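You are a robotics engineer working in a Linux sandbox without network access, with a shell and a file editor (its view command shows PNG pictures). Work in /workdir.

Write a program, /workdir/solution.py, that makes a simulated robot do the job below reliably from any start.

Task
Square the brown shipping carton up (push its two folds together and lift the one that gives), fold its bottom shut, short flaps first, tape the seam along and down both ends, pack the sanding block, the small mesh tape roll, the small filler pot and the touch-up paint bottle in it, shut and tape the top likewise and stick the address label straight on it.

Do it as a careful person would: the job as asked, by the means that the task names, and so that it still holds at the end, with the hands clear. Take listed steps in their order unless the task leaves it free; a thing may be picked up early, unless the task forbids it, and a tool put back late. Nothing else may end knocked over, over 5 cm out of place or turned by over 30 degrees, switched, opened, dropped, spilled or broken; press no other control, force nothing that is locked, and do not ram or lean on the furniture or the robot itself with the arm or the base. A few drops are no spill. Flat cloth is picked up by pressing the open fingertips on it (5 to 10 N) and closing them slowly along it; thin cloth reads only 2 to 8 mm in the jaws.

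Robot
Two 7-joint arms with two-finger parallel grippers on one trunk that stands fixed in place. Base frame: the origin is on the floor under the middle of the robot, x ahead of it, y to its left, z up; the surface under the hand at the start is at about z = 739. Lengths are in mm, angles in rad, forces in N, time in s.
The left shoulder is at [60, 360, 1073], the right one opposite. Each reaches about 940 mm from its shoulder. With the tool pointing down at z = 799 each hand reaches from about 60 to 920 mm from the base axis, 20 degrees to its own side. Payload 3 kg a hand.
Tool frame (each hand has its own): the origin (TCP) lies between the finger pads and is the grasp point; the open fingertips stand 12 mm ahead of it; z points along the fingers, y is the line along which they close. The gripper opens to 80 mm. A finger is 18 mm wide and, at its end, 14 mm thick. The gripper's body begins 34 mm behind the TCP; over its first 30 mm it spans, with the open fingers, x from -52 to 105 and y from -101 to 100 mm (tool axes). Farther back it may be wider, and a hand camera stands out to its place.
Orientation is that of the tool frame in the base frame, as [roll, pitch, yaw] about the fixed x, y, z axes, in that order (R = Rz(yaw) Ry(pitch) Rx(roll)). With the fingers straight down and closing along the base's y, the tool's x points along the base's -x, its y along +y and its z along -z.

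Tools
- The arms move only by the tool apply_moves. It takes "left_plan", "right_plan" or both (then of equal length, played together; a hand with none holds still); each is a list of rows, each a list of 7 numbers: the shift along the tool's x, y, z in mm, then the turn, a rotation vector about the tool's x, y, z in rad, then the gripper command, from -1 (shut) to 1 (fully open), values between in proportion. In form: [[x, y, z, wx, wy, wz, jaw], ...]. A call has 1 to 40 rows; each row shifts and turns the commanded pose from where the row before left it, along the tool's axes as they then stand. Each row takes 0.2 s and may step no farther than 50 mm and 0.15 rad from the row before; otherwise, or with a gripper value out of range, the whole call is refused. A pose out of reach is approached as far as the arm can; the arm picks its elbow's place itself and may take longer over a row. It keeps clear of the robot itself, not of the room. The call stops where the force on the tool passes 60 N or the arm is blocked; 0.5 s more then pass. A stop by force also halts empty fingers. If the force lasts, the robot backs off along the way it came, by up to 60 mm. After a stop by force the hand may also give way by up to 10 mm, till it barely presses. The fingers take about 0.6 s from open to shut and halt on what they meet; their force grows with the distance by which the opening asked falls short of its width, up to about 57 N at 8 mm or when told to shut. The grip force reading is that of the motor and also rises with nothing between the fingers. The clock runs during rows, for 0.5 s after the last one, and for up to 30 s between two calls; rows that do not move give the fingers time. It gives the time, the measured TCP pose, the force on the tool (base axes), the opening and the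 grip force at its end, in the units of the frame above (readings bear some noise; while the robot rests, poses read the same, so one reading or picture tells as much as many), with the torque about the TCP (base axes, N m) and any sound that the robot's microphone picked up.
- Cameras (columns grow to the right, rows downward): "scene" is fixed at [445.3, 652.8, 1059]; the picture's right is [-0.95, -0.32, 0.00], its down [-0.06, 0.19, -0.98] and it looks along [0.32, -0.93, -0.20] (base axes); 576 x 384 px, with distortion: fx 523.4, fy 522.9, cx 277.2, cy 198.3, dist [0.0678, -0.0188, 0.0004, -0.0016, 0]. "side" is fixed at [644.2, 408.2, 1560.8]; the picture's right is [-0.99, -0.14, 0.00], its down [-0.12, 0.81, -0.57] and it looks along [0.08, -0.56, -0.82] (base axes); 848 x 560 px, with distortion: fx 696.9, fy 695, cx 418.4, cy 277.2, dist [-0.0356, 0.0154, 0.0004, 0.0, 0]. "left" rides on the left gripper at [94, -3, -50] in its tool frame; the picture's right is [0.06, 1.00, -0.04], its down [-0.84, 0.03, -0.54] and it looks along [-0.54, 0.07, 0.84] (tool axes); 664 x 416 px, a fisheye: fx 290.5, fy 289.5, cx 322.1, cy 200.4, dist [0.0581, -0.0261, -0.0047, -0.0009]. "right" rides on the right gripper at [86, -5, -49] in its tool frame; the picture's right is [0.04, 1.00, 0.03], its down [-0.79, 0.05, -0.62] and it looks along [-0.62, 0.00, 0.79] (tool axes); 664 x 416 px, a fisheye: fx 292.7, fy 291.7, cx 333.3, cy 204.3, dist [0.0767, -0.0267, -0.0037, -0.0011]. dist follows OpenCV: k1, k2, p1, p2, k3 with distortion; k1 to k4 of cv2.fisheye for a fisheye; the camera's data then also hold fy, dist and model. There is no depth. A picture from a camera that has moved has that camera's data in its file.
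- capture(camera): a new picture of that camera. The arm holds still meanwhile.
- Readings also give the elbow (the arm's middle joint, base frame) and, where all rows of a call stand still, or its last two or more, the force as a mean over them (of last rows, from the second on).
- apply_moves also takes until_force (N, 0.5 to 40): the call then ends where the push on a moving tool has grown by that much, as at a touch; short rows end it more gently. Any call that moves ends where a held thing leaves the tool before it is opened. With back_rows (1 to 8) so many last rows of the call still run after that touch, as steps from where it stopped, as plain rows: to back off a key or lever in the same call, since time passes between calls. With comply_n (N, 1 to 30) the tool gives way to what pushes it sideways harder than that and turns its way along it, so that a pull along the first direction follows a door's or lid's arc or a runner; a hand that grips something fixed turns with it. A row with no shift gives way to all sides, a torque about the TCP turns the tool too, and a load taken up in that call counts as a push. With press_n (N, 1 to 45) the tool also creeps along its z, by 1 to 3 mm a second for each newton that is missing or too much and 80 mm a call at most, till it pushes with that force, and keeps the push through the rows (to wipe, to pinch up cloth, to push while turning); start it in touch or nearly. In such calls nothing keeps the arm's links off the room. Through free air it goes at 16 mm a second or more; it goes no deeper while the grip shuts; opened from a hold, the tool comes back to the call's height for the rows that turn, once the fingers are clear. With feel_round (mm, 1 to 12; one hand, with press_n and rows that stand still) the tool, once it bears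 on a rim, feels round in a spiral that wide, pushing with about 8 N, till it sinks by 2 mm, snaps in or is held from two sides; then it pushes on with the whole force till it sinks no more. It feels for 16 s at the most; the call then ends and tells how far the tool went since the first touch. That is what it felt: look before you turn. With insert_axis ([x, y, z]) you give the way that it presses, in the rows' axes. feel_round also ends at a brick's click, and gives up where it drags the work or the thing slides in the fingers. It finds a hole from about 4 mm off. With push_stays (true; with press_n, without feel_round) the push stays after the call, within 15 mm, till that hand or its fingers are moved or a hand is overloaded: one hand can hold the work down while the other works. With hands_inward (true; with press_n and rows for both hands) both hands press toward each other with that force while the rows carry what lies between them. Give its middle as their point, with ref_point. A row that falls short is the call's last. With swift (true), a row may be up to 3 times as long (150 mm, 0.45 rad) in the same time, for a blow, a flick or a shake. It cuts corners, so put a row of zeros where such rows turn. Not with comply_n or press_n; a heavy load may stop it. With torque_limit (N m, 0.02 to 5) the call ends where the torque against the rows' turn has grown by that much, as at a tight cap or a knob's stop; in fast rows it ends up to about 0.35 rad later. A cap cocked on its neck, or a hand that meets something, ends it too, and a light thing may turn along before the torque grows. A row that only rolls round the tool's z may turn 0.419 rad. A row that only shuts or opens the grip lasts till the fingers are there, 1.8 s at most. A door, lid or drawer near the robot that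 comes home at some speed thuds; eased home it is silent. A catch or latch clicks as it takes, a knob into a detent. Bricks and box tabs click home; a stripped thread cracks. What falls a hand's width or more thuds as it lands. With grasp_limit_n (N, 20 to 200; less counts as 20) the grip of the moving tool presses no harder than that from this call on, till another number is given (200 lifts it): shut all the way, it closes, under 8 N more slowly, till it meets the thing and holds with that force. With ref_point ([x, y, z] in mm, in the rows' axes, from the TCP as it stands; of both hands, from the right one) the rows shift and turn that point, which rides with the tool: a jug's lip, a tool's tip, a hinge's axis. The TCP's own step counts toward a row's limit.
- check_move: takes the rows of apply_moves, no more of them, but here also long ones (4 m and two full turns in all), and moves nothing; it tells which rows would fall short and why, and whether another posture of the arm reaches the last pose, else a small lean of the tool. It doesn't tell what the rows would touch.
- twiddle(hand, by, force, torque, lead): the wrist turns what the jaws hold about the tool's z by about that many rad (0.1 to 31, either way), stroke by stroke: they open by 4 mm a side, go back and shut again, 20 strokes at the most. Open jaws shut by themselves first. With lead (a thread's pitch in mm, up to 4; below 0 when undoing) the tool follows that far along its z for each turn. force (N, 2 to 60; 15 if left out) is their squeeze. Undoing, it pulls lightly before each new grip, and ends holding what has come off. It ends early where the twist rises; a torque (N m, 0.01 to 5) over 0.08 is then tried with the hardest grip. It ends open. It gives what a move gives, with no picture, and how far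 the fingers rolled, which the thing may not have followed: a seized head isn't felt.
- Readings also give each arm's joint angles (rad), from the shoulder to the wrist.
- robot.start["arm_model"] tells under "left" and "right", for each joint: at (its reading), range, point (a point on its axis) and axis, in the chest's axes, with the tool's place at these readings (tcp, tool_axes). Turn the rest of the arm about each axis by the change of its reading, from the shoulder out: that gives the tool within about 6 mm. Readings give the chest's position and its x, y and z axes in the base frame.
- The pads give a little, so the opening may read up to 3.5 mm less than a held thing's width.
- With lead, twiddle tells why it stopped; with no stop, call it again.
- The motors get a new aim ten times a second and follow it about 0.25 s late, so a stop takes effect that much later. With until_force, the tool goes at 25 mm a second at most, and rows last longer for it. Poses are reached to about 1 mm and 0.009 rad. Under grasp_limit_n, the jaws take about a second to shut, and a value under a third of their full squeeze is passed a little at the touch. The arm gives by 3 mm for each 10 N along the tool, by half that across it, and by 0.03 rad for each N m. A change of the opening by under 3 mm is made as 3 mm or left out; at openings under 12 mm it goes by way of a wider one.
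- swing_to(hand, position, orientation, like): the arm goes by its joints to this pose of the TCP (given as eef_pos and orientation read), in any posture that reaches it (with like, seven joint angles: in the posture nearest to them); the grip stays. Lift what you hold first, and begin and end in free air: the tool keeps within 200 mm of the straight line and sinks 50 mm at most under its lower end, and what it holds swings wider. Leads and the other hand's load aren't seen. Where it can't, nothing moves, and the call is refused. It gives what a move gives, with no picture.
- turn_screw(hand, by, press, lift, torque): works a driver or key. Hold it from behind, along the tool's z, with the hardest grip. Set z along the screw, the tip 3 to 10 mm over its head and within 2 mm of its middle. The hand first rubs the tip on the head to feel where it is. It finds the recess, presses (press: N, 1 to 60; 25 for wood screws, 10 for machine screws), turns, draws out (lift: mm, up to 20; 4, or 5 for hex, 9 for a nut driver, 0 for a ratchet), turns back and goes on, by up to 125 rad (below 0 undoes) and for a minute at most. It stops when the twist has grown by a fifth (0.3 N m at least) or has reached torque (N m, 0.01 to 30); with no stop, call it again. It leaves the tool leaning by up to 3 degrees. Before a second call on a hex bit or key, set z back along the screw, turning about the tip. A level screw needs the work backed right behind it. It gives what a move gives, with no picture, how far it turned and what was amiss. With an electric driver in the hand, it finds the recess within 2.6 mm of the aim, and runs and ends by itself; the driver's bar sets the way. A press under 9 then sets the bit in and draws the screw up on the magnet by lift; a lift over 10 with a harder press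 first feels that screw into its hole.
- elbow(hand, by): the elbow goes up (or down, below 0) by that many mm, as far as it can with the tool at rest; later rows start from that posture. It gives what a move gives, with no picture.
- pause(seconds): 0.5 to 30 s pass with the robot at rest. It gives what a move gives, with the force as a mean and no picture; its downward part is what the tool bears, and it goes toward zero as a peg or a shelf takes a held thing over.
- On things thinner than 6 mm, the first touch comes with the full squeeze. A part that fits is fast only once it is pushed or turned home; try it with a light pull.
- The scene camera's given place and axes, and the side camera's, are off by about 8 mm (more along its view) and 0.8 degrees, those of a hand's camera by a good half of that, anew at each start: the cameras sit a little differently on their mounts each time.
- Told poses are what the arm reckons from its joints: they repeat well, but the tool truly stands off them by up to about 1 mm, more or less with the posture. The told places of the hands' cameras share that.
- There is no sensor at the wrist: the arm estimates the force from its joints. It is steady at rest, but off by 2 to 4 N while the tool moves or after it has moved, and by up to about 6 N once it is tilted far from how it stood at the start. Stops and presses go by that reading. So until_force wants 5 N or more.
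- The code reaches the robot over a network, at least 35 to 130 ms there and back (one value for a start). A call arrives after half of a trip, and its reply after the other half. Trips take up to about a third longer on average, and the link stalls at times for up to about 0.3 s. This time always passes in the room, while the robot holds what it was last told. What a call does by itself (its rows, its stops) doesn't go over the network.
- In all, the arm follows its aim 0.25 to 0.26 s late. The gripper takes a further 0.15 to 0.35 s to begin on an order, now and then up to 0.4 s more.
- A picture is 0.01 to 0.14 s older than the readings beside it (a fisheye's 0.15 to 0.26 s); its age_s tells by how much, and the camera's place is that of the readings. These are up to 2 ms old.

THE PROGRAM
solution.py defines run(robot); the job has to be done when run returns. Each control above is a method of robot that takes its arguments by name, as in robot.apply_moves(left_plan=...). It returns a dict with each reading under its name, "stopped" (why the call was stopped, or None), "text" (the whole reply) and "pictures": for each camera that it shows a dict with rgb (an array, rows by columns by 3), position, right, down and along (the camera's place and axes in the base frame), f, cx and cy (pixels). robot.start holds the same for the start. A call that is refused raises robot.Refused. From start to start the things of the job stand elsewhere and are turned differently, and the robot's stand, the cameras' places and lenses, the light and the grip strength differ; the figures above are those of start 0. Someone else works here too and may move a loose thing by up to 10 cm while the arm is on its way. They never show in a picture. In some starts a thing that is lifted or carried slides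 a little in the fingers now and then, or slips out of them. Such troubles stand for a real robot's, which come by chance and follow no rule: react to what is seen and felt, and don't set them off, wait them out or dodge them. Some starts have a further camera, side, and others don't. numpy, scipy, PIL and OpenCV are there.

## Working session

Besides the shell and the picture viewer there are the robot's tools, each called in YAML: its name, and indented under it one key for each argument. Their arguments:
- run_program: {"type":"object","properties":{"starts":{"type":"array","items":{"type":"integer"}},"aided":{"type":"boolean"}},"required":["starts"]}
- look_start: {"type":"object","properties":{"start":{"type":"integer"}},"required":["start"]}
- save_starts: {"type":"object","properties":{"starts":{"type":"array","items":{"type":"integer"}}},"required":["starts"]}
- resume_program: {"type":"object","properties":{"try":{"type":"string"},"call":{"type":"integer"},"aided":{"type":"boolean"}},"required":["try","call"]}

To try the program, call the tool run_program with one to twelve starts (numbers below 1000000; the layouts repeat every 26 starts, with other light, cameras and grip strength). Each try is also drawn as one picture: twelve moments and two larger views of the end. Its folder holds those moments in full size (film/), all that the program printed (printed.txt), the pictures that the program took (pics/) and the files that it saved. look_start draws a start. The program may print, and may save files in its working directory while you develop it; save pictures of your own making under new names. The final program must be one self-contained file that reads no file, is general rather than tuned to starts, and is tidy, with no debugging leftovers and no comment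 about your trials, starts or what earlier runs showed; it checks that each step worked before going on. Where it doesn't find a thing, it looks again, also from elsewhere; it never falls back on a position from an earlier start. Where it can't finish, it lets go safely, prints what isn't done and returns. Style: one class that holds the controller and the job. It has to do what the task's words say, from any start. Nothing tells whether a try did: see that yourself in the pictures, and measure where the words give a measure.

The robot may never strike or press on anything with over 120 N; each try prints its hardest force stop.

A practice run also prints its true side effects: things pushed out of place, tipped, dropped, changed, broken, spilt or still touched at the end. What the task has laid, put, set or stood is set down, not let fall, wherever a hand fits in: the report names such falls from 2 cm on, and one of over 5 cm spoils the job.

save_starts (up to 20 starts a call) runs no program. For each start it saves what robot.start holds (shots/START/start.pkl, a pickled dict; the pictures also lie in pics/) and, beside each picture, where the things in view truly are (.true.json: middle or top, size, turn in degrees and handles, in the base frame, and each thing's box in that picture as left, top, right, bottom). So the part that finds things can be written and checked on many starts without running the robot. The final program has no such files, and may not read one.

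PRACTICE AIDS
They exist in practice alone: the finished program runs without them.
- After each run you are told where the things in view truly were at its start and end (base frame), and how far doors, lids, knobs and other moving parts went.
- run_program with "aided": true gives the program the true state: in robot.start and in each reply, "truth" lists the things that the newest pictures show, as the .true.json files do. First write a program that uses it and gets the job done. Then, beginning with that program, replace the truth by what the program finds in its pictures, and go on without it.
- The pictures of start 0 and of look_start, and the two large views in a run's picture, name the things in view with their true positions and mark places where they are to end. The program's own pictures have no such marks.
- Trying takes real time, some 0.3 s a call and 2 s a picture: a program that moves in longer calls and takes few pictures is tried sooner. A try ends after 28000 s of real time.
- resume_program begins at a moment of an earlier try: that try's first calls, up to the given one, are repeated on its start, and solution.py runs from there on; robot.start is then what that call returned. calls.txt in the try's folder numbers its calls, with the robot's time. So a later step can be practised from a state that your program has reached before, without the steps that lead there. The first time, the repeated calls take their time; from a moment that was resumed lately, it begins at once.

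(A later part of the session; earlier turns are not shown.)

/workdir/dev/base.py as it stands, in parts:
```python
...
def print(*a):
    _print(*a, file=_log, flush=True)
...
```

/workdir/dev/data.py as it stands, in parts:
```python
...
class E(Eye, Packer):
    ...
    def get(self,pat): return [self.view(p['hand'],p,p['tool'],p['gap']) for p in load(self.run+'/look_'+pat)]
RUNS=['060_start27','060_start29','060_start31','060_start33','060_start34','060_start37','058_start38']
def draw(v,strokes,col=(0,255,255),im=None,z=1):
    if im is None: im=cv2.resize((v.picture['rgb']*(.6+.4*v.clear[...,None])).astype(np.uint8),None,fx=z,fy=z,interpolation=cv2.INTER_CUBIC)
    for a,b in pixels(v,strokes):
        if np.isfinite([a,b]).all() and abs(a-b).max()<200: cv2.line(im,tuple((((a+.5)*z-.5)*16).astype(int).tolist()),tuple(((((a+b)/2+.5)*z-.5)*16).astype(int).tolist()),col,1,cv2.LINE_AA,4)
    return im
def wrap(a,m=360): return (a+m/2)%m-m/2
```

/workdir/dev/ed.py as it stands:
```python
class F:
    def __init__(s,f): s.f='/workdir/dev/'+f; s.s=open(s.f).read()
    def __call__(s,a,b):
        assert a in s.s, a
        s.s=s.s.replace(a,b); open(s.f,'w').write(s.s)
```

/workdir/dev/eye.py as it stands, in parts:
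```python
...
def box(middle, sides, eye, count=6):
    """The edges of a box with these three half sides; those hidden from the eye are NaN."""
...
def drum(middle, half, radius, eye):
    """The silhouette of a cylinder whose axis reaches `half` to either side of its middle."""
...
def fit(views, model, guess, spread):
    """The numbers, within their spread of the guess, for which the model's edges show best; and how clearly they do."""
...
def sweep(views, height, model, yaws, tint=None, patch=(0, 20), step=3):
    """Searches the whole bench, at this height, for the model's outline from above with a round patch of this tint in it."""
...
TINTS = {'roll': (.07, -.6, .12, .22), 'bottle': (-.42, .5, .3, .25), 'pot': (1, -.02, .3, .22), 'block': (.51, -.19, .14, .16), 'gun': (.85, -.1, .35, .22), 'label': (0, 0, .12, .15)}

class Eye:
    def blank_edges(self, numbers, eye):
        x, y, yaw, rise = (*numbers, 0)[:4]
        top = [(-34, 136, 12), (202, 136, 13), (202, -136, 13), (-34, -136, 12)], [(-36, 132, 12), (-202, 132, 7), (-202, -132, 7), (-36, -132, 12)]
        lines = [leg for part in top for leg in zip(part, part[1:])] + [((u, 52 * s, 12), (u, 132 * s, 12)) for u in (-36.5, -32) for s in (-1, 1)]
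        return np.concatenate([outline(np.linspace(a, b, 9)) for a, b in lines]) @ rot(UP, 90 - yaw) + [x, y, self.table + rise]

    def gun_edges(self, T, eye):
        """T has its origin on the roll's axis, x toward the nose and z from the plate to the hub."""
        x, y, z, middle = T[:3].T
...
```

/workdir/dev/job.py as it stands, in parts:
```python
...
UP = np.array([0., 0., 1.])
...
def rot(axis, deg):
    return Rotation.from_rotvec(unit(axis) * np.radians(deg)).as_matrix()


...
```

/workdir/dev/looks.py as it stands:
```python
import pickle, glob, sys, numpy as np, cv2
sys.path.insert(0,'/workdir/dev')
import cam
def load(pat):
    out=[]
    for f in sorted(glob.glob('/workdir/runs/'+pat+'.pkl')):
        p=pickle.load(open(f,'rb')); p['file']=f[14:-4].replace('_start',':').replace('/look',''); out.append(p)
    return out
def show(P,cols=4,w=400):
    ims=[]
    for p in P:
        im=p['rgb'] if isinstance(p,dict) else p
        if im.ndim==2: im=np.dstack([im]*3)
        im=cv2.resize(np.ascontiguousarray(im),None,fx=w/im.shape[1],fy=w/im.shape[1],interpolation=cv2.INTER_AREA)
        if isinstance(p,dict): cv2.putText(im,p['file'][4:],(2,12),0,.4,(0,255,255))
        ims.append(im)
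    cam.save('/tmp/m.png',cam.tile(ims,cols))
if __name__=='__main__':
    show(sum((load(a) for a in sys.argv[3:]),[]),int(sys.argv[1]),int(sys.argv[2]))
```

```bash
cd /workdir && cat dev/wrap.py mk.py && cat last.sh show.sh tail.sh && ls runs | tail -30
```

```text
# ======== dev wrapper
import pickle, base64, sys, traceback
_log = open('log.txt', 'w')
np.set_printoptions(precision=1, suppress=True, linewidth=200)
def log(*a):
    print(*a, file=_log, flush=True)
def ints(x): return ','.join('%d' % round(float(a)) for a in x)

STRICT = True
KNOWN = ('C', 'carton leaflet', 'label feeder', 'sanding', 'small', 'touch-up', 'address label', 'red tape gun')
class Dev(Packer):
    def __init__(self, robot):
        super().__init__(robot)
        self.n, self.T, self.heard = 0, {}, ''
        if STATE: self.__dict__.update(pickle.loads(base64.b64decode(STATE)))
        self.take(robot.start)

    def take(self, r):
        for t in r.get('truth') or []:
            t['n'] = self.n
            self.T[t['name'].replace('brown shipping carton', 'C')] = t

    def call(self, name, **a):
        r = super().call(name, **a)
        self.n += 1
        self.take(r)
        if name == 'swing_to': self.line('swing', r['stopped'])
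        for s in r['text'].split('\n'):
            if s.strip() and not s.startswith(('left', 'right', 'chest', 'time_s', 'scene', 'side', 'stops so far', 'picture', 'taken', 'stopped in', 'hardest')): self.heard += ' [' + s[:130] + ']'
        return r

    def F(self): return np.array([self.u, self.v, UP]) if hasattr(self, 'u') else np.eye(3)

    def true(self):
        s = []; T = {k: t for k, t in self.T.items() if t['n'] == self.n}
        if not hasattr(self, 'u'): return ''
        for a, b in (('C', 'C back wall'), ('C left wall', 'C right wall')):
            if a in T and b in T:
                s.append('c=' + ints(self.F() @ ((np.array(T[a]['centre']) + T[b]['centre']) / 2 - self.centre))); break
        else:
            if 'C' in T: s.append('w=' + ints(self.F() @ (np.array(T['C']['centre']) - self.centre)))
        if 'C' in T: s.append('y%d' % ((T['C']['yaw'] - self.yaw + 45) % 90 - 45) + (' tilt%d' % T['C']['tilt']) * (T['C']['tilt'] != 90))
        for k in ('C left wall', 'C right wall', 'C back wall'):
            if k in T: s.append('th%d' % round(180 - T[k]['now'] if 'back' in k else T[k]['now'])); break
        for e in ('bottom', 'top'):
            now = np.array([self.T[k]['now'] if k in self.T else 0 for k in ('C %s %s flap' % (w, e) for w in ('left', 'right', 'front', 'back'))])
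            if abs(now - self.__dict__.setdefault('was', {}).get(e, 0)).max() > 2.5: s.append(e[0] + ':' + ints(now)); self.was[e] = now
        if 'red tape gun' in T and self.jaw['right'] == 0 and self.gap('right') > 12:
            H = self.at('right'); s.append('gun ' + ints(H[:3, :3].T @ (T['red tape gun']['centre'] - H[:3, 3])))
            s.append('roller ' + ints(self.F() @ (H[:3, 3] + H[:3, :3] @ self.roller - self.centre)))
        for k in ('small filler pot', 'touch-up paint bottle', 'small mesh tape roll', 'sanding block', 'address label', 'touch-up goods board'):
            if k in T:
                now = (ints(self.F() @ (np.array(T[k]['centre']) - self.centre)), T[k]['tilt']); was = self.__dict__.setdefault('was', {}).get(k)
                if was is not None and np.linalg.norm(np.subtract(was, T[k]['centre'])) > 1.5: s.append('%s %s t%d' % (k.split()[-1], *now) + ' y%d' % (T[k]['yaw'] - self.yaw + 90) * ('label' in k))
                self.was[k] = T[k]['centre']
        return ' '.join(s) if T else ''

    def line(self, tag, stopped, extra=''):
        F = self.F()
        extra += ''.join(' grip%s %d/%d' % (h[0], self.gap(h), self.now[h + '_finger_force']) for h in HANDS if self.now[h + '_finger_force'] > 8 and self.gap(h) > 2 and tag[:4] in ('pick', 'fetc', 'stee'))
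        log(self.n, tag, 'L', ints(F @ self.force('left')), 'R', ints(F @ self.force('right')), '|', self.true(), extra, (stopped or '')[15:75], self.heard); self.heard = ''

    def go(self, left=None, right=None, **k):
        s = super().go(left, right, **k)
        extra = ''
        for h, p in zip(HANDS, (left, right)):
            if p is not None:
                p = p[-1] if isinstance(p, list) else p
                far, ang = apart(self.at(h), p)
                if (far > 12 or ang > .07) and 'until_force' not in k: extra += ' MISS %s %s %.2f q %s' % (h, ints(self.F() @ (self.at(h) - p)[:3, 3]), ang, np.array(self.now[h + '_joint angles']))
        if extra: extra += '\n      ' + ' '.join(x for x in self.now['text'].split('\n') if not x.startswith(('left_', 'right_', 'chest', 'time_s')))[:330]
        f = sys._getframe(1)
        while f.f_code.co_name in ('both', '<lambda>', 'move'): f = f.f_back
        self.line('%s:%d' % (f.f_code.co_name, f.f_lineno), s, extra)
        if 'thud' in self.now['text']: raise Trouble('thud')
        if f.f_code.co_name in ('brace', 'steer', 'tip') and self.T['C left wall']['now'] < 55 and self.T['C left wall']['n'] == self.n: raise Trouble('collapsed')
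        if STRICT and (extra or (s and 'limit' in s)): raise Trouble('strict')
        return s

    def survey(self):
        C = self.T['C']
        self.table = C['foot_top_z'][0] + .5
        self.place(C['centre'], C['yaw'] + 90)
        self.place(self.spot(85, 0, 0), self.yaw)
        _, _, x, a = min([(686.0, -156.0, 515, -8), (629.0, -192.0, 490, -9), (666.0, -182.0, 535, -3), (718.0, 0.0, 550, -5), (688.0, -111.0, 540, 0), (705.0, -73.0, 540, -5), (676.0, -104.0, 520, -5), (716.0, -37.0, 580, 5), (670.0, -77.0, 505, -5), (683.0, -114.0, 510, -8), (698.0, -13.0, 540, -3), (745.0, -183.0, 548, -5), (686.0, 55.0, 545, 0)], key=lambda e: np.hypot(e[0] - C['centre'][0], e[1] - C['centre'][1]))
        self.look_round()
        self.edge, self.inward = np.array([x, -150, 0]), np.array([cos(a), sin(a), 0])
        self.find_goods()
        self.gun = self.find_gun()

    def find_goods(self):
        self.goods = {}
        for n, k in (('block', 'sanding block'), ('roll', 'small mesh tape roll'), ('pot', 'small filler pot'), ('bottle', 'touch-up paint bottle')):
            t = self.T[k]
            self.goods[n] = Thing(place=np.array([*t['centre'][:2], t['foot_top_z'][1]]), width=t['size'][0], length=t['size'][n == 'block'], height=t['size'][2], yaw=t['yaw'])

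    def find_blank(self):
        C = self.T['C']
        self.place(C['centre'], C['yaw'] + 90)
        self.place(self.spot(85, 0, 0), self.yaw)

    def look(self, *hands):
        P = super().look(*hands)
        f = sys._getframe(1)
        while f.f_code.co_name in ('locate',): f = f.f_back
        for h, p in zip(hands, P):
            pickle.dump(dict(p, hand=h, tag=f.f_code.co_name, step=self.step, tool=self.at(h), gap=self.gap(h), other=self.at(HANDS[h == 'left']), T=self.T, n=self.n, state={k: self.__dict__.get(k) for k in ('centre', 'yaw', 'table', 'site')}), open('look_%03d_%s_%s.pkl' % (self.n, self.step, h), 'wb'))
        return P

    def locate(self, *hands):
        self.look(*hands)
        T = {k: t for k, t in self.T.items() if t['n'] >= self.n - 3}
        yaw = self.yaw + (T['C']['yaw'] - self.yaw + 45) % 90 - 45
        for a, b in (('C', 'C back wall'), ('C left wall', 'C right wall')):
            if a in T and b in T:
                return self.place((np.array(T[a]['centre']) + T[b]['centre']) / 2, yaw)
        raise Trouble('no truth')

    def find_gun(self):
        g = self.T['red tape gun']
        return np.array(g['centre']), np.array([cos(g['yaw']), sin(g['yaw']), 0])

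    def find_label(self):
        L = self.T['address label']
        return np.array(L['centre']) + .5 * UP, np.array([cos(L['yaw'] + 90), sin(L['yaw'] + 90), 0])
#EXTRA

def run(robot):
    d = Dev(robot)
    for s in STEPS:
        log('==', s, 't=%d' % d.now['time_s'])
        d.step = s
        try:
            getattr(d, s)()
        except Trouble as e:
            log('TROUBLE', e); break
        except Exception:
            log('\n'.join(x[:160] for x in traceback.format_exc().split('\n') if '^^' not in x and '~~' not in x and 'robot_link' not in x)[-700:]); break
        pickle.dump({k: v for k, v in d.__dict__.items() if k not in ('robot', 'now')}, open('after_%s.pkl' % s, 'wb'))
#!/usr/bin/env python3
"""mk.py RUN|- FIRST LAST [extra steps]: builds solution.py for steps FIRST..LAST, resuming from RUN's state before FIRST"""
import sys, re, glob, pickle, base64, os
job = open('/workdir/dev/job.py').read(); wrap = open('/workdir/dev/wrap.py').read()
steps = eval(re.search(r'STEPS = (\[.*?\])', job, re.S).group(1))
run, first, last = sys.argv[1:4]
if first.startswith('+'): i = steps.index(first[1:]) + 1
else: i = steps.index(first)
todo = (steps[i:steps.index(last) + 1] if last in steps else [last]) + sys.argv[4:]
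todo = os.environ.get('PRE', '').split() + todo
state = ''
if run != '-':
    d = glob.glob('/workdir/runs/%03d_%s' % (int(run.split(':')[0]), 'start' + run.split(':')[1] if ':' in run else '*'))[0]
    raw = open(glob.glob(d + '/**/after_%s.pkl' % os.environ.get('AFTER', steps[i - 1]), recursive=True)[0], 'rb').read()
    state = base64.b64encode(raw).decode()
    print('resume', os.path.basename(d), 'call', pickle.loads(raw)['n'])
extra = open('/workdir/dev/extra.py').read() if os.path.exists('/workdir/dev/extra.py') else ''
open('/workdir/solution.py', 'w').write(job + wrap.replace('#EXTRA', extra) + '\nSTEPS = %r\nSTATE = %r\n' % (todo, state))
compile(open('/workdir/solution.py').read(), 's', 'exec')
#!/bin/bash
# prints the newest run folder
ls -d /workdir/runs/* | sort -V | tail -${1:-1}
#!/bin/bash
# show.sh [N newest runs] [pattern to start at] : logs, and film strips to /tmp/m.png
DS=$(/workdir/last.sh ${1:-1})
for D in $DS; do echo "## $(basename $D)"; sed -n "/${2:-.}/,\$p" $D/log.txt | cut -c1-210 | sed 's/  */ /g; s/\[heard: rip[, rip]*\]/rip/g'; done
python3 - $DS <<'P'
import sys
from PIL import Image
ims=[Image.open(d+'/film.png').crop((0,0,1280,600)) for d in sys.argv[1:]]
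M=Image.new('RGB',(1280,600*len(ims)))
for i,m in enumerate(ims): M.paste(m,(0,600*i))
M.save('/tmp/m.png')
P
#!/bin/bash
# tail.sh N LINES : last lines of the newest N runs' logs
for D in $(/workdir/last.sh ${1:-1}); do echo "## $(basename $D)"; tail -${2:-8} $D/log.txt | cut -c1-200 | sed 's/  */ /g'; done; /workdir/show.sh ${1:-1} NOTHING >/dev/null
044_start11
045_start11
046_start11
047_start11
048_start11
049_start11
050_start11
051_start11
052_start1
052_start2
053_start1
053_start2
054_start12
054_start2
055_start12
056_start12
056_start2
057_start12
057_start2
058_start27
058_start29
058_start33
058_start38
059_start29
060_start27
060_start29
060_start31
060_start33
060_start34
060_start37
```

```bash
cd /workdir/dev && ls ../runs/060_start29/look_* | xargs -n1 basename | tr '\n' ' ' && python3 looks.py 3 520 '060_start29/look_*survey*'
```

```text
look_004_survey_left.pkl look_004_survey_right.pkl look_008_survey_left.pkl look_008_survey_right.pkl look_012_survey_left.pkl look_012_survey_right.pkl look_016_survey_left.pkl look_016_survey_right.pkl look_020_square_left.pkl look_020_square_right.pkl look_036_brace_left.pkl look_043_stand_left.pkl look_054_short_bottom_left.pkl look_054_short_bottom_right.pkl look_058_short_bottom_left.pkl look_066_long_bottom_left.pkl look_074_fetch_gun_right.pkl look_077_fetch_gun_right.pkl look_082_fetch_gun_right.pkl look_086_fetch_gun_right.pkl look_089_shut_bottom_left.pkl look_107_tape_bottom_left.pkl look_107_tape_bottom_right.pkl look_116_turn_over_left.pkl look_116_turn_over_right.pkl look_125_turn_over_left.pkl look_125_turn_over_right.pkl look_135_pack_left.pkl look_135_pack_right.pkl look_138_pack_left.pkl look_140_pack_right.pkl look_148_pack_left.pkl look_155_pack_left.pkl look_157_pack_right.pkl look_165_pack_left.pkl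 look_172_pack_left.pkl look_174_pack_right.pkl look_182_pack_left.pkl look_189_pack_left.pkl look_191_pack_right.pkl look_199_pack_left.pkl look_208_short_top_left.pkl look_208_short_top_right.pkl look_215_long_top_left.pkl look_223_fetch_again_right.pkl look_226_fetch_again_right.pkl look_231_fetch_again_right.pkl look_235_fetch_again_right.pkl look_238_shut_top_left.pkl look_256_tape_top_left.pkl look_256_tape_top_right.pkl look_266_label_left.pkl look_266_label_right.pkl look_269_label_right.pkl look_277_label_left.pkl look_277_label_right.pkl look_280_label_right.pkl look_287_label_left.pkl look_287_label_right.pkl look_300_label_left.pkl look_300_label_right.pkl 
```

View /tmp/m.png

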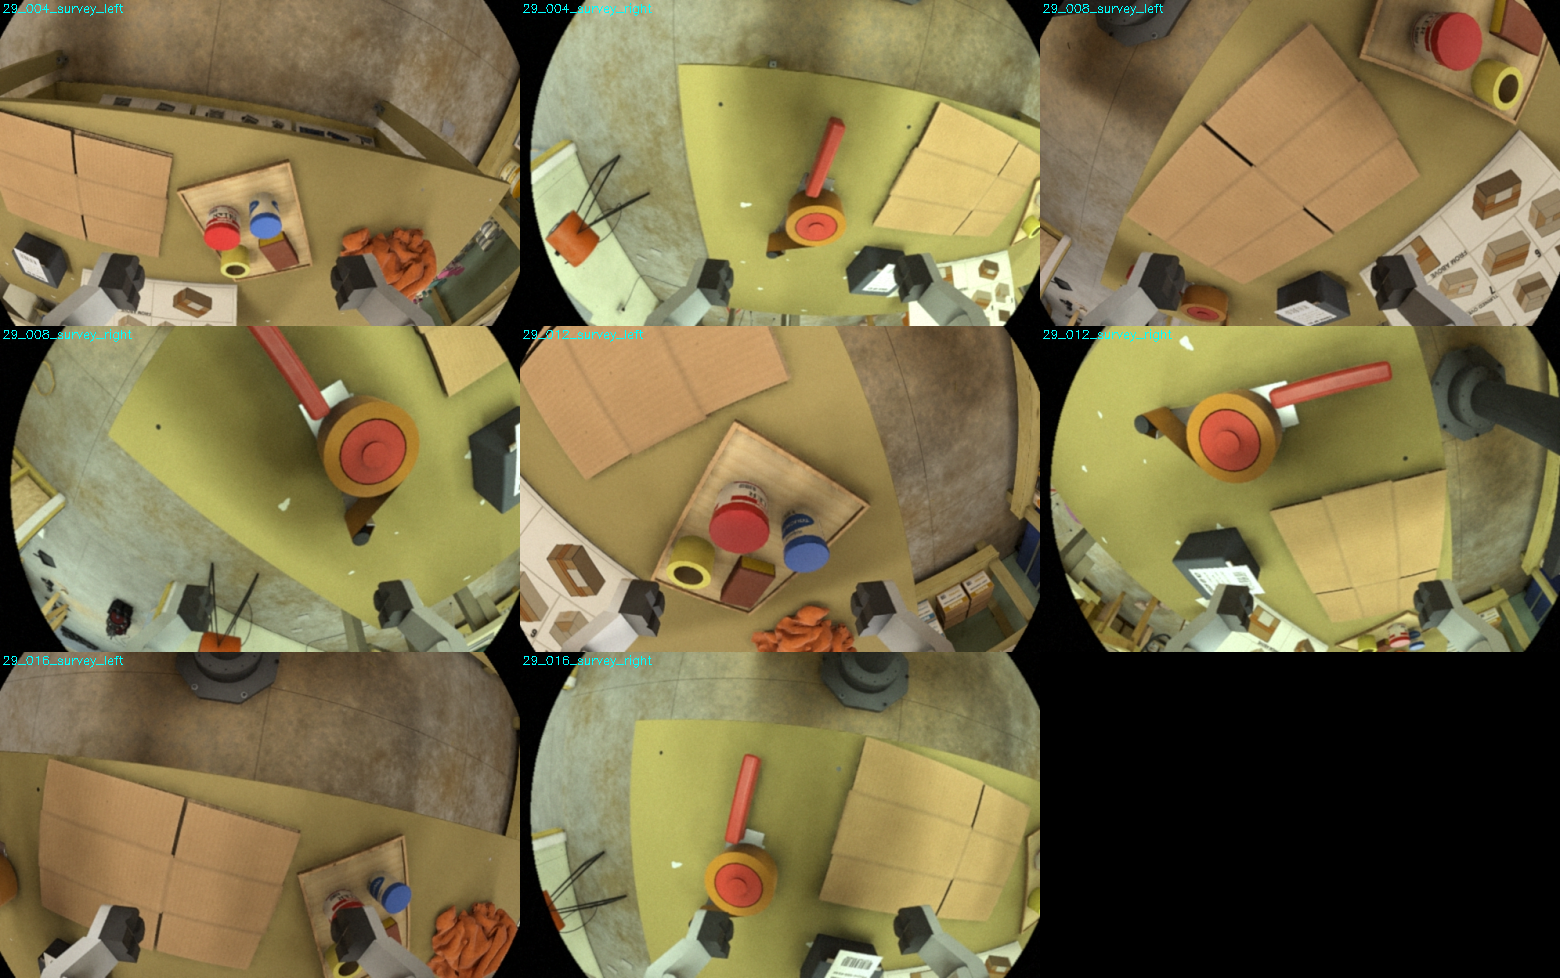

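```bash
cd /workdir/dev && python3 - <<'E'
from ed import F
rep=F('eye.py')
rep("""class Eye:
""","""SIZES = {'roll': (57, 57, 48), 'bottle': (48, 48, 62), 'pot': (56, 56, 52), 'block': (52, 90, 26)}


class Eye:
    def good_edges(self, name, numbers, eye):
        x, y, yaw, wider, taller, longer = (*numbers, 0, 0, 0)[:6]
        width, length, height = np.add(SIZES[name], [wider, longer, taller])
        middle = np.array([x, y, self.table + 6 + height / 2])
        if name == 'block':
            return box(middle, (rot(UP, yaw) * [width, length, height]).T / 2, eye, 4)
        return drum(middle, height / 2 * UP, width / 2, eye)

""")
E
cat > c6.py <<'E'
from data import *
import time
from functools import partial
N={'block':'sanding block','roll':'small mesh tape roll','pot':'small filler pot','bottle':'touch-up paint bottle'}
ims=[]
for r in RUNS:
    e=E(r); V=e.get('*survey*'); T=V[-1].picture['T']; print(r); t0=time.time(); im=None
    for n,k in N.items():
        t=T[k]; m=partial(e.good_edges,n)
        tr=np.r_[t['centre'][:2],t['yaw'],t['size'][0]-SIZES[n][0],t['foot_top_z'][1]-e.table-6-SIZES[n][2],t['size'][1]-SIZES[n][1]]
        g,s=sweep(V,e.table+6+SIZES[n][2],m,np.arange(0,180,6) if n=='block' else [0],TINTS[n],(20,27) if n=='roll' else (0,20))
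        b,q=fit(V,m,g+[0,0,0],[10,10,8,8,8,10])
        d=b-tr; d[2]=wrap(d[2],180)*(n=='block'); d[5]*=n=='block'
        print('  %-6s'%n,(g-tr[:3])[:2],'%.2f'%s,d,'%.2f'%q, '%.1fs'%(time.time()-t0))
        im=draw(V[4],m(b,V[4].eye),im=im,z=2)
    ims.append(im[150:800,250:1100])
show(ims,4,400)
E
OMP_NUM_THREADS=1 python3 c6.py
```

```text
060_start27
  block  [-1.  1.] 0.47 [-0.7 -0.3  0.1 -1.4 -2.3 -1.6] 1.32 0.7s
  roll   [-1.  1.] 0.55 [-0.2 -0.3 -0.   0.2 -0.5  0. ] 1.18 1.1s
  pot    [-261. -692.] 0.32 [-260.3 -683.8   -0.    10.3   -3.4   -0. ] 0.57 1.4s
  bottle [0. 0.] 0.51 [ 0.  -0.5  0.  -2.8 -1.   0. ] 0.80 1.9s
060_start29
  block  [-3. -5.] 0.27 [ 0.3 -0.7 -0.3 -1.7 -2.9 -4.9] 0.91 0.5s
  roll   [-5. -2.] 0.48 [-1.4 -0.3  0.   0.1  1.1  0. ] 0.87 0.9s
  pot    [1. 1.] 0.44 [ 0.  -0.3 -0.  -2.6 -0.9  0. ] 0.86 1.2s
  bottle [-1. -1.] 0.43 [-0.7 -0.1 -0.  -1.5 -0.1 -0. ] 0.84 1.6s
060_start31
  block  [-7.  0.] 0.31 [-1.2 -0.9 -0.  -2.9 -1.8 -1.4] 1.36 0.6s
  roll   [-2.  0.] 0.49 [-1.1  0.5 -0.   0.2  1.7  0. ] 1.07 1.0s
  pot    [-3. -4.] 0.46 [-1.5 -0.  -0.  -2.3 -1.3  0. ] 1.02 1.3s
  bottle [-4. -4.] 0.47 [-1.5 -1.1 -0.  -2.  -1.1 -0. ] 0.97 1.6s
060_start33
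  block  [-2. -2.] 0.51 [ 0.2  0.3 -0.1 -1.5 -2.6 -2.2] 1.08 0.5s
  roll   [-2. -1.] 0.45 [ 0.3  0.9  0.  -1.1  3.5 -0. ] 0.76 0.8s
  pot    [ 0. -2.] 0.48 [ 0.3 -0.3  0.  -2.2  0.4 -0. ] 0.80 1.1s
  bottle [ 0. -4.] 0.55 [ 1.3  1.5  0.  -1.8 -0.6  0. ] 0.85 1.4s
060_start34
  block  [ 0. -2.] 0.50 [ 0.1  0.1 -0.1 -3.  -1.6 -0.8] 1.35 0.5s
  roll   [-1.  1.] 0.38 [ 0.5  0.3 -0.  -0.3  1.3 -0. ] 1.18 0.9s
  pot    [-104. -767.] 0.30 [-105.6 -758.5   -0.    10.6    6.8    0. ] 0.24 1.3s
  bottle [4. 1.] 0.46 [ 2.1  0.3 -0.  -2.1 -1.4 -0. ] 0.80 1.7s
060_start37
  block  [-2. -1.] 0.44 [-0.  -0.  -0.  -0.5 -2.9 -0.1] 1.56 0.6s
  roll   [-3.  1.] 0.49 [ 1.1  0.7 -0.   0.5  0.4  0. ] 0.94 1.1s
  pot    [-1. -1.] 0.55 [-0.7  0.3  0.  -2.8  0.1  0. ] 1.03 1.5s
  bottle [ 0. -1.] 0.57 [-0.3  0.7 -0.  -1.5 -1.6  0. ] 0.96 2.0s
058_start38
  block  [-2. -1.] 0.22 [ 1.5  1.1 -0.2 -3.5 -1.1 -1.4] 1.15 0.5s
  roll   [-2. -4.] 0.35 [ 0.6 -0.9  0.  -1.3  2.5 -0. ] 0.78 0.8s
  pot    [-3. -4.] 0.39 [ 0.4  0.  -0.  -2.5  0.6  0. ] 1.07 1.1s
  bottle [ 0. -2.] 0.31 [ 0.5 -0.5 -0.  -1.7  2.6 -0. ] 0.81 1.4s
```

```bash
cd /workdir/dev && grep -n "good_edges" eye.py && python3 looks.py 4 400 '060_start29/look_0[3-6]*' '060_start29/look_086*' '060_start29/look_089*' '060_start29/look_1[0-2]*' '060_start29/look_135*'
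```

```text
137:    def good_edges(self, name, numbers, eye):
```

View /tmp/m.png

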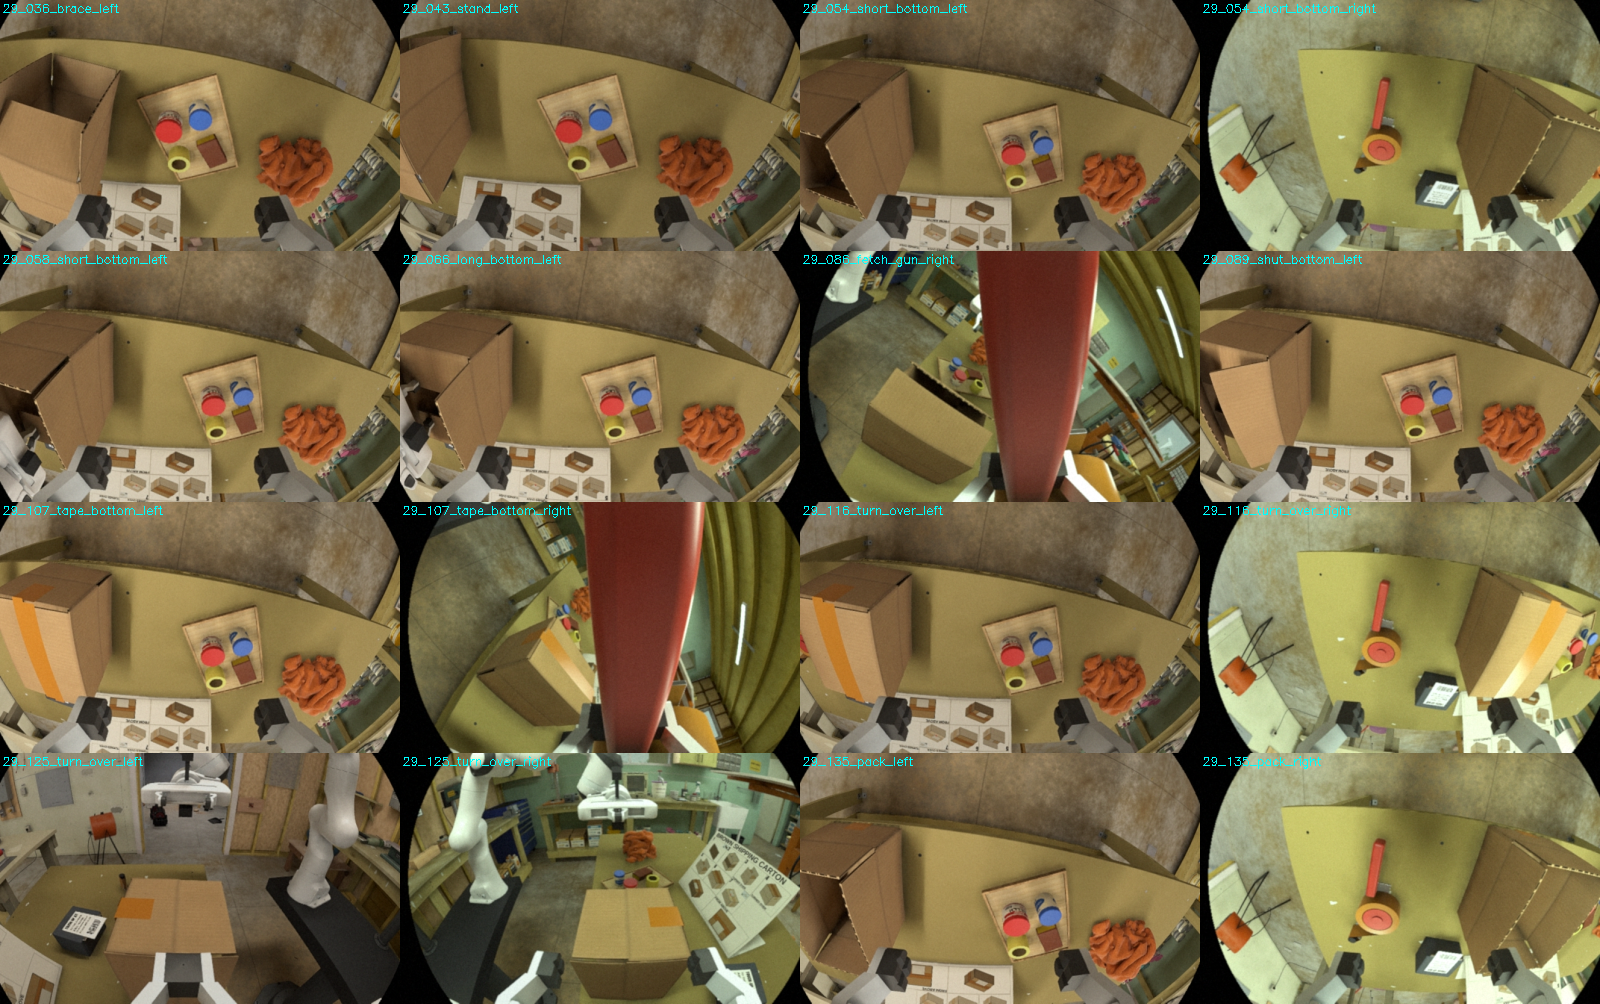

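```bash
cd /workdir/dev && python3 - <<'E'
from ed import F
rep=F('eye.py')
rep("""    def blank_edges(self""","""    def carton_edges(self, levels, numbers, eye):
        x, y, yaw, skew = numbers
        sides = [rot(UP, yaw + skew) @ [0, 89, 0], rot(UP, yaw) @ [124, 0, 0]]
        return np.concatenate([box(np.array([x, y, self.table + (low + high) / 2]), [*sides, (high - low) / 2 * UP], eye) for low, high in zip([0, *levels], levels)])

    def blank_edges(self""")
E
cat > c7.py <<'E'
from data import *
import time, itertools
from functools import partial
LV={'short_bottom':(186,271),'long_bottom':(186,271),'shut_bottom':(186,),'tape_bottom':(188,),'turn_over':(188,),'pack':(103,187),'short_top':(103,187),'long_top':(103,187),'shut_top':(103,),'tape_top':(105,),'label':(105,)}
def truth(p):
    T={k:t for k,t in p['T'].items() if t['n']>=p['n']-3}; y0=p['state']['yaw']
    yaw=y0+(T['C']['yaw']-y0+45)%90-45
    for a,b in (('C','C back wall'),('C left wall','C right wall')):
        if a in T and b in T: return np.r_[((np.array(T[a]['centre'])+T[b]['centre'])/2)[:2],yaw,p['T']['C left wall']['now']-90]
ims=[]; rng=np.random.default_rng(1)
for r in RUNS[1:]:
    e=E(r); print(r)
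    for st,lv in LV.items():
        A=e.get('*_%s_*'%st); G=[]
        for v in A:
            if G and v.picture['n']==G[-1][0].picture['n']: G[-1].append(v)
            else: G.append([v])
        for V in G[:2 if st=='short_bottom' else 1]:
            tr=truth(V[0].picture); m=partial(e.carton_edges,lv); out=[]
            if tr is None: continue
            for k in range(2):
                b,q=fit(V,m,tr+rng.uniform(-1,1,4)*[15,15,5,2],[30,30,10,6]); out.append('%s %.2f'%(b-tr,q))
            print('  %-12s %d sk%d'%(st,len(V),tr[3]),*out)
            if r==RUNS[1]: ims+=[draw(v,m(tr,v.eye)) for v in V]
show(ims[:12],3,530)
E
OMP_NUM_THREADS=1 python3 c7.py
```

```text
060_start29
  short_bottom 2 sk-5 [-8.4  2.  -2.6 -4.6] 0.51 [-8.3  1.7 -2.4 -4.9] 0.50
  short_bottom 1 sk-2 [ 2.8 -0.6 -1.   0.7] 0.46 [-4.4  1.1 -1.6 -2.8] 0.48
  long_bottom  1 sk-2 [-0.8  2.2 -2.1  2.7] 0.46 [-0.8  1.4 -2.4  3.2] 0.46
  shut_bottom  1 sk-2 [-2.3 -1.1 -0.2 -3. ] 0.72 [-3.1 -0.9 -0.4 -2.7] 0.70
  tape_bottom  2 sk-2 [ 3.9  2.8  1.8 -1.2] 0.50 [ 4.3  2.9  1.8 -1. ] 0.49
  turn_over    2 sk-2 [-4.7  1.  -0.7 -4. ] 0.64 [-4.6  1.  -0.7 -3.3] 0.63
  pack         2 sk-2 [1.3 4.1 0.8 3.4] 0.36 [-6.3  1.  -0.8  0. ] 0.38
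  short_top    2 sk-2 [1.  2.9 1.1 2.6] 0.39 [-7.4  1.  -1.1  0. ] 0.39
  long_top     1 sk-2 [-3.  -1.2 -0.8  0.4] 0.56 [-2.  -1.  -0.3  0.1] 0.52
  shut_top     1 sk-2 [-3.1 -0.9 -0.7  1.1] 0.67 [-2.8 -0.7 -0.7  1.3] 0.68
  tape_top     2 sk-2 [-0.3  0.9  0.2  1.9] 0.57 [-0.5 -0.  -0.5  3.3] 0.57
  label        2 sk-2 [-4.   0.4 -0.4  0.7] 0.68 [-4.   0.5 -0.5  1.1] 0.67
060_start31
  short_bottom 2 sk-4 [ 2.5  1.6  2.8 -1.1] 0.66 [ 2.6  1.1  2.8 -1.4] 0.65
  short_bottom 1 sk-2 [ 2.9 -4.3 -1.2  1.6] 0.56 [ 3.6 -4.8  0.6  1.1] 0.54
  long_bottom  1 sk-2 [ 0.1  0.5 -2.4  3.1] 0.59 [ 0.3  0.3 -2.1  2.8] 0.59
  shut_bottom  1 sk-2 [ 0.2 -2.4 -1.1  2.5] 0.62 [ 1.9 -3.2 -1.5  1.6] 0.64
  tape_bottom  2 sk-2 [ 3.9  0.9  0.8 -0.1] 0.64 [3.5 0.2 0.5 0.1] 0.63
  turn_over    2 sk-2 [ 2.5  1.7  1.  -0.4] 0.67 [-4.3  0.4 -0.9 -2.3] 0.60
  pack         2 sk-2 [2.  2.8 1.3 3.3] 0.54 [2.1 2.6 1.2 3.7] 0.57
  short_top    2 sk-2 [-7.3  1.4 -0.8  0.2] 0.45 [2.  3.2 1.1 3.7] 0.54
  long_top     1 sk-2 [-1.2  0.8 -2.   7.1] 0.53 [-2.3 -1.3 -3.5  9.4] 0.58
060_start33
  short_bottom 2 sk-5 [ 3.2  2.7  0.6 -1.2] 0.45 [ 2.9  2.6  0.4 -0.8] 0.45
  short_bottom 1 sk-2 [ 3.3 -1.6 -0.9  1.7] 0.48 [ 2.7 -0.8 -0.7  1.3] 0.52
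  long_bottom  1 sk-2 [ 0.8 -1.2 -1.7  3.2] 0.57 [ 1.3 -0.3 -1.4  2.7] 0.57
  shut_bottom  1 sk-2 [ 1.1 -2.4 -0.7  2.8] 0.56 [ 1.4 -2.4 -0.5  2.9] 0.57
  tape_bottom  2 sk-2 [ 3.3 -0.   0.5 -1. ] 0.75 [ 2.9 -0.3 -0.1 -0.4] 0.72
  turn_over    2 sk-2 [ 1.8  2.3  0.4 -1.3] 0.69 [ 1.8  2.4  0.4 -0.9] 0.71
  pack         2 sk-2 [2.6 2.9 0.6 3.5] 0.51 [2.4 3.2 0.8 3.1] 0.52
060_start34
  short_bottom 2 sk-5 [-5.1  0.5 -1.7 -4. ] 0.46 [-5.3  0.9 -1.6 -3.7] 0.52
  short_bottom 1 sk-2 [ 1.7 -1.5 -0.7  0.7] 0.60 [ 2.2 -2.  -0.8  0.5] 0.60
  long_bottom  1 sk-2 [ 0.1  0.3 -2.1  1.9] 0.57 [-0.4 -0.1 -2.1  1.1] 0.55
  shut_bottom  1 sk-2 [ 0.4 -2.7 -1.   2.6] 0.66 [ 0.3 -1.8 -0.4  1.9] 0.66
060_start37
  short_bottom 2 sk-5 [ 3.3  2.3  2.4 -1.1] 0.64 [ 3.6  2.2  2.  -1. ] 0.65
  short_bottom 1 sk-2 [ 2.2  0.3 -0.9  1.4] 0.57 [ 2.3 -0.8 -0.9  1.5] 0.58
  long_bottom  1 sk-2 [-0.2  2.4 -1.9  2.5] 0.54 [ 0.2  2.2 -2.2  3. ] 0.55
  shut_bottom  1 sk-2 [ 2.8 -2.1 -1.5  1.2] 0.69 [ 2.5 -1.6 -1.3  1.8] 0.66
  tape_bottom  2 sk-2 [22.9 18.1 -6.9 -2.2] 0.42 [-30.9 -21.4  -3.5  -1.4] 0.50
  turn_over    2 sk-2 [ 3.6 12.6 -6.6  2.4] 0.24 [17.7  9.6  3.  -5.5] 0.41
058_start38
  short_bottom 2 sk-5 [-0.5 -0.   2.  -2.5] 0.44 [-0.4 -0.2  1.9 -2.4] 0.44
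  short_bottom 1 sk-2 [-0.2 -5.1 -0.4 -3.8] 0.44 [-0.6 -5.1 -0.4 -4. ] 0.44
  long_bottom  1 sk-2 [-2.7 -4.5 -1.2 -4.2] 0.47 [-2.4 -4.4 -1.  -4.3] 0.48
  shut_bottom  1 sk-2 [-1.2 -4.4 -0.7 -3.2] 0.62 [-1.1 -4.5 -0.7 -3.3] 0.62
  tape_bottom  2 sk-2 [ 2.7 -1.9 -0.8  0.8] 0.59 [ 3.1 -2.4 -0.8  1.3] 0.57
  turn_over    2 sk-2 [ 1.4  2.4  0.1 -0.5] 0.69 [ 2.2  2.2 -0.2 -0. ] 0.69
  pack         2 sk-2 [2.5 0.6 1.3 3.2] 0.54 [-9.5 -1.6 -1.6 -0.4] 0.40
  short_top    2 sk-2 [2.2 1.7 1.2 3.5] 0.53 [2.3 2.  1.4 3.5] 0.53
  long_top     1 sk-2 [-0.1 -1.  -1.4  6.1] 0.42 [ 0.  -1.8 -1.5  6. ] 0.43
  shut_top     1 sk-2 [ 3.5 -4.  -0.7  5. ] 0.48 [ 4.1 -4.5 -0.4  4.6] 0.51
  tape_top     2 sk-2 [ 3.7 -2.2 -0.5  4.5] 0.57 [ 4.2 -2.8 -0.5  5.1] 0.57
  label        2 sk-2 [1.6 1.6 0.3 3.1] 0.65 [ 1.4  1.2 -0.1  3.5] 0.66
```

View /tmp/m.png

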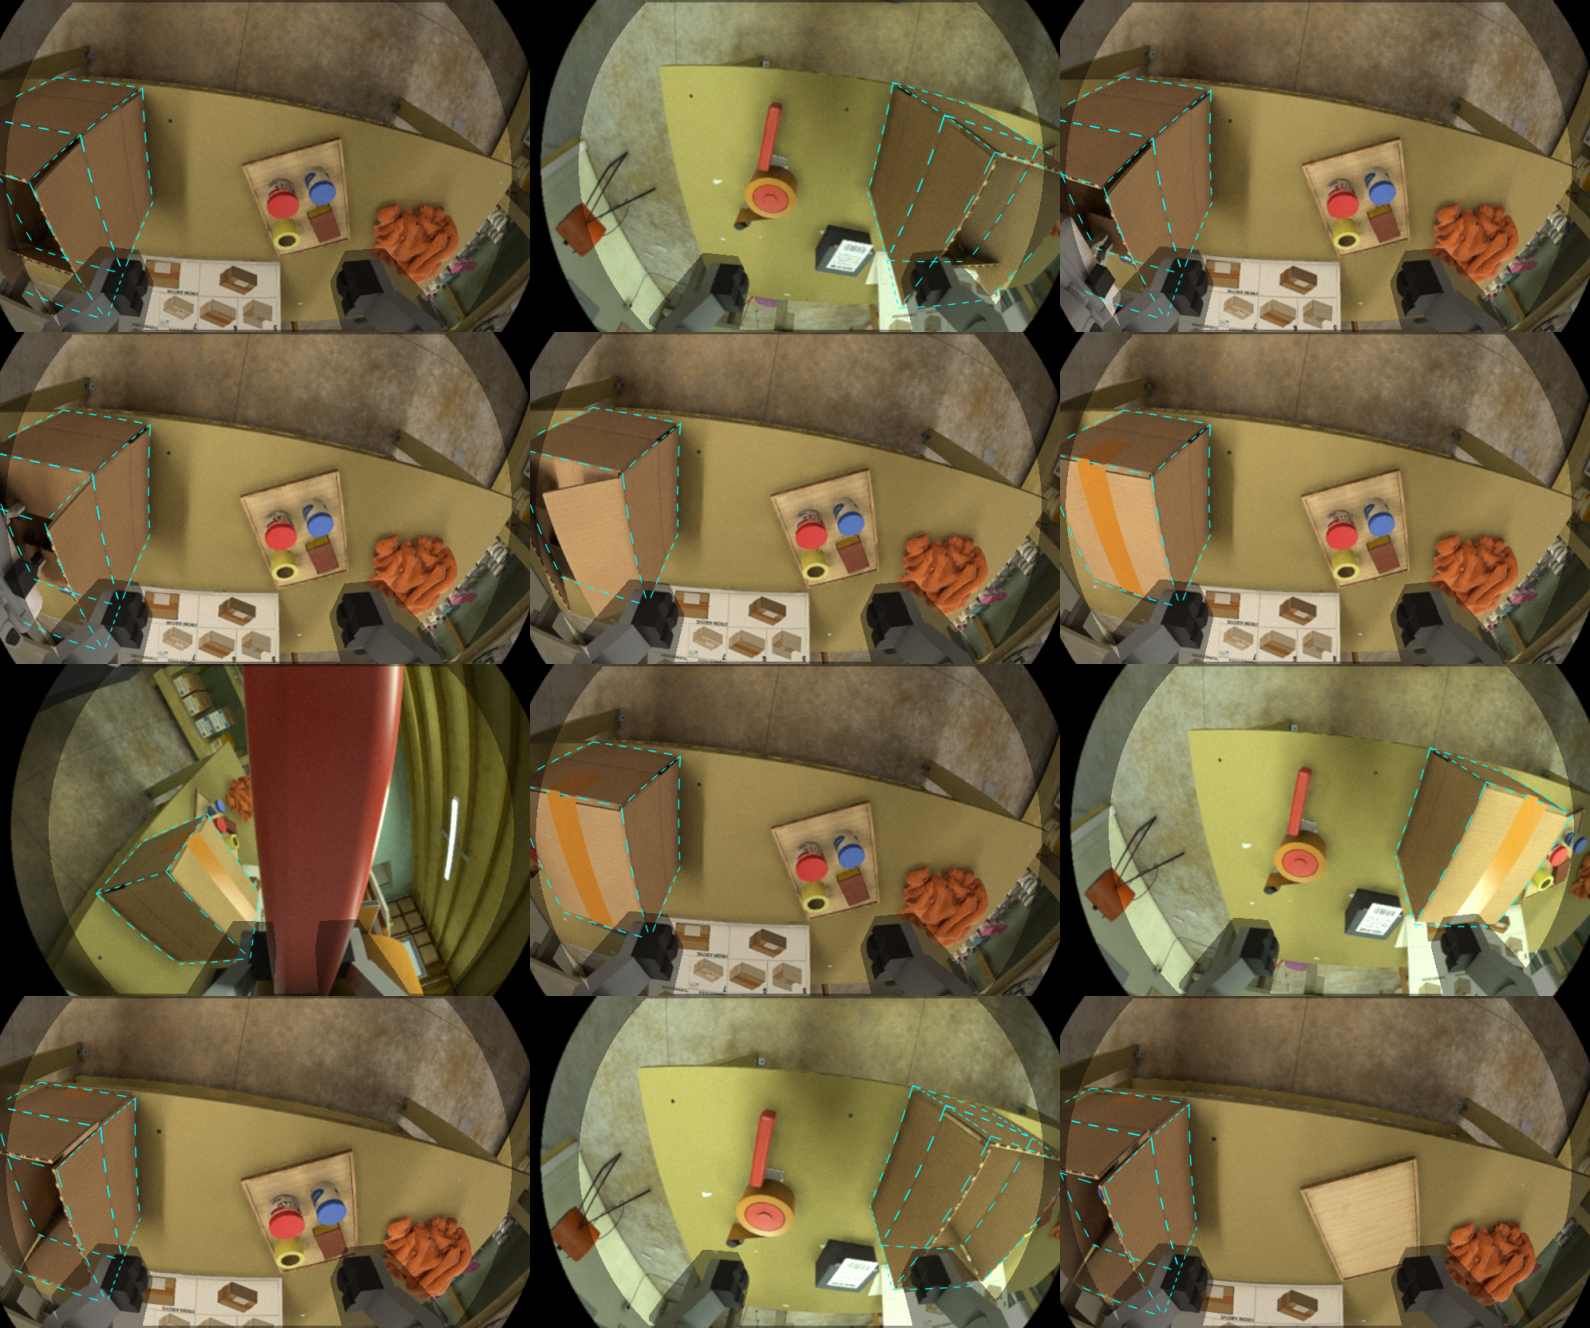

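```bash
cd /workdir/dev && cat > c8.py <<'E'
from data import *
from functools import partial
e=E('060_start29')
exec(open('c7.py').read().split('ims=[]')[0].split('partial\n')[1])
v=e.get('066*')[0]
for k,t in v.picture['T'].items():
    if k[0]=='C': print(k,t['size'],t.get('now'),np.array(t['foot_top_z'])-e.table)
ims=[]
for pat,lv,sl in (('066*',(186,271),np.s_[240:1100,0:700]),('089*',(186,),np.s_[240:1100,0:700]),('135*left',(103,187),np.s_[240:1100,0:700])):
    v=e.get(pat)[0]; ims.append(draw(v,e.carton_edges(lv,truth(v.picture),v.eye),z=3)[sl])
show(ims,3,520)
E
python3 c8.py
```

```text
C [240.0, 101.0, 4.0] None [ 85.5 186.5]Traceback (most recent call last):
  File "/workdir/dev/c8.py", line 7, in <module>
    if k[0]=='C': print(k,t['size'],t.get('now'),np.array(t['foot_top_z'])-e.table)
                                                          ~^^^^^^^^^^^^^^
KeyError: 'foot_top_z'
```

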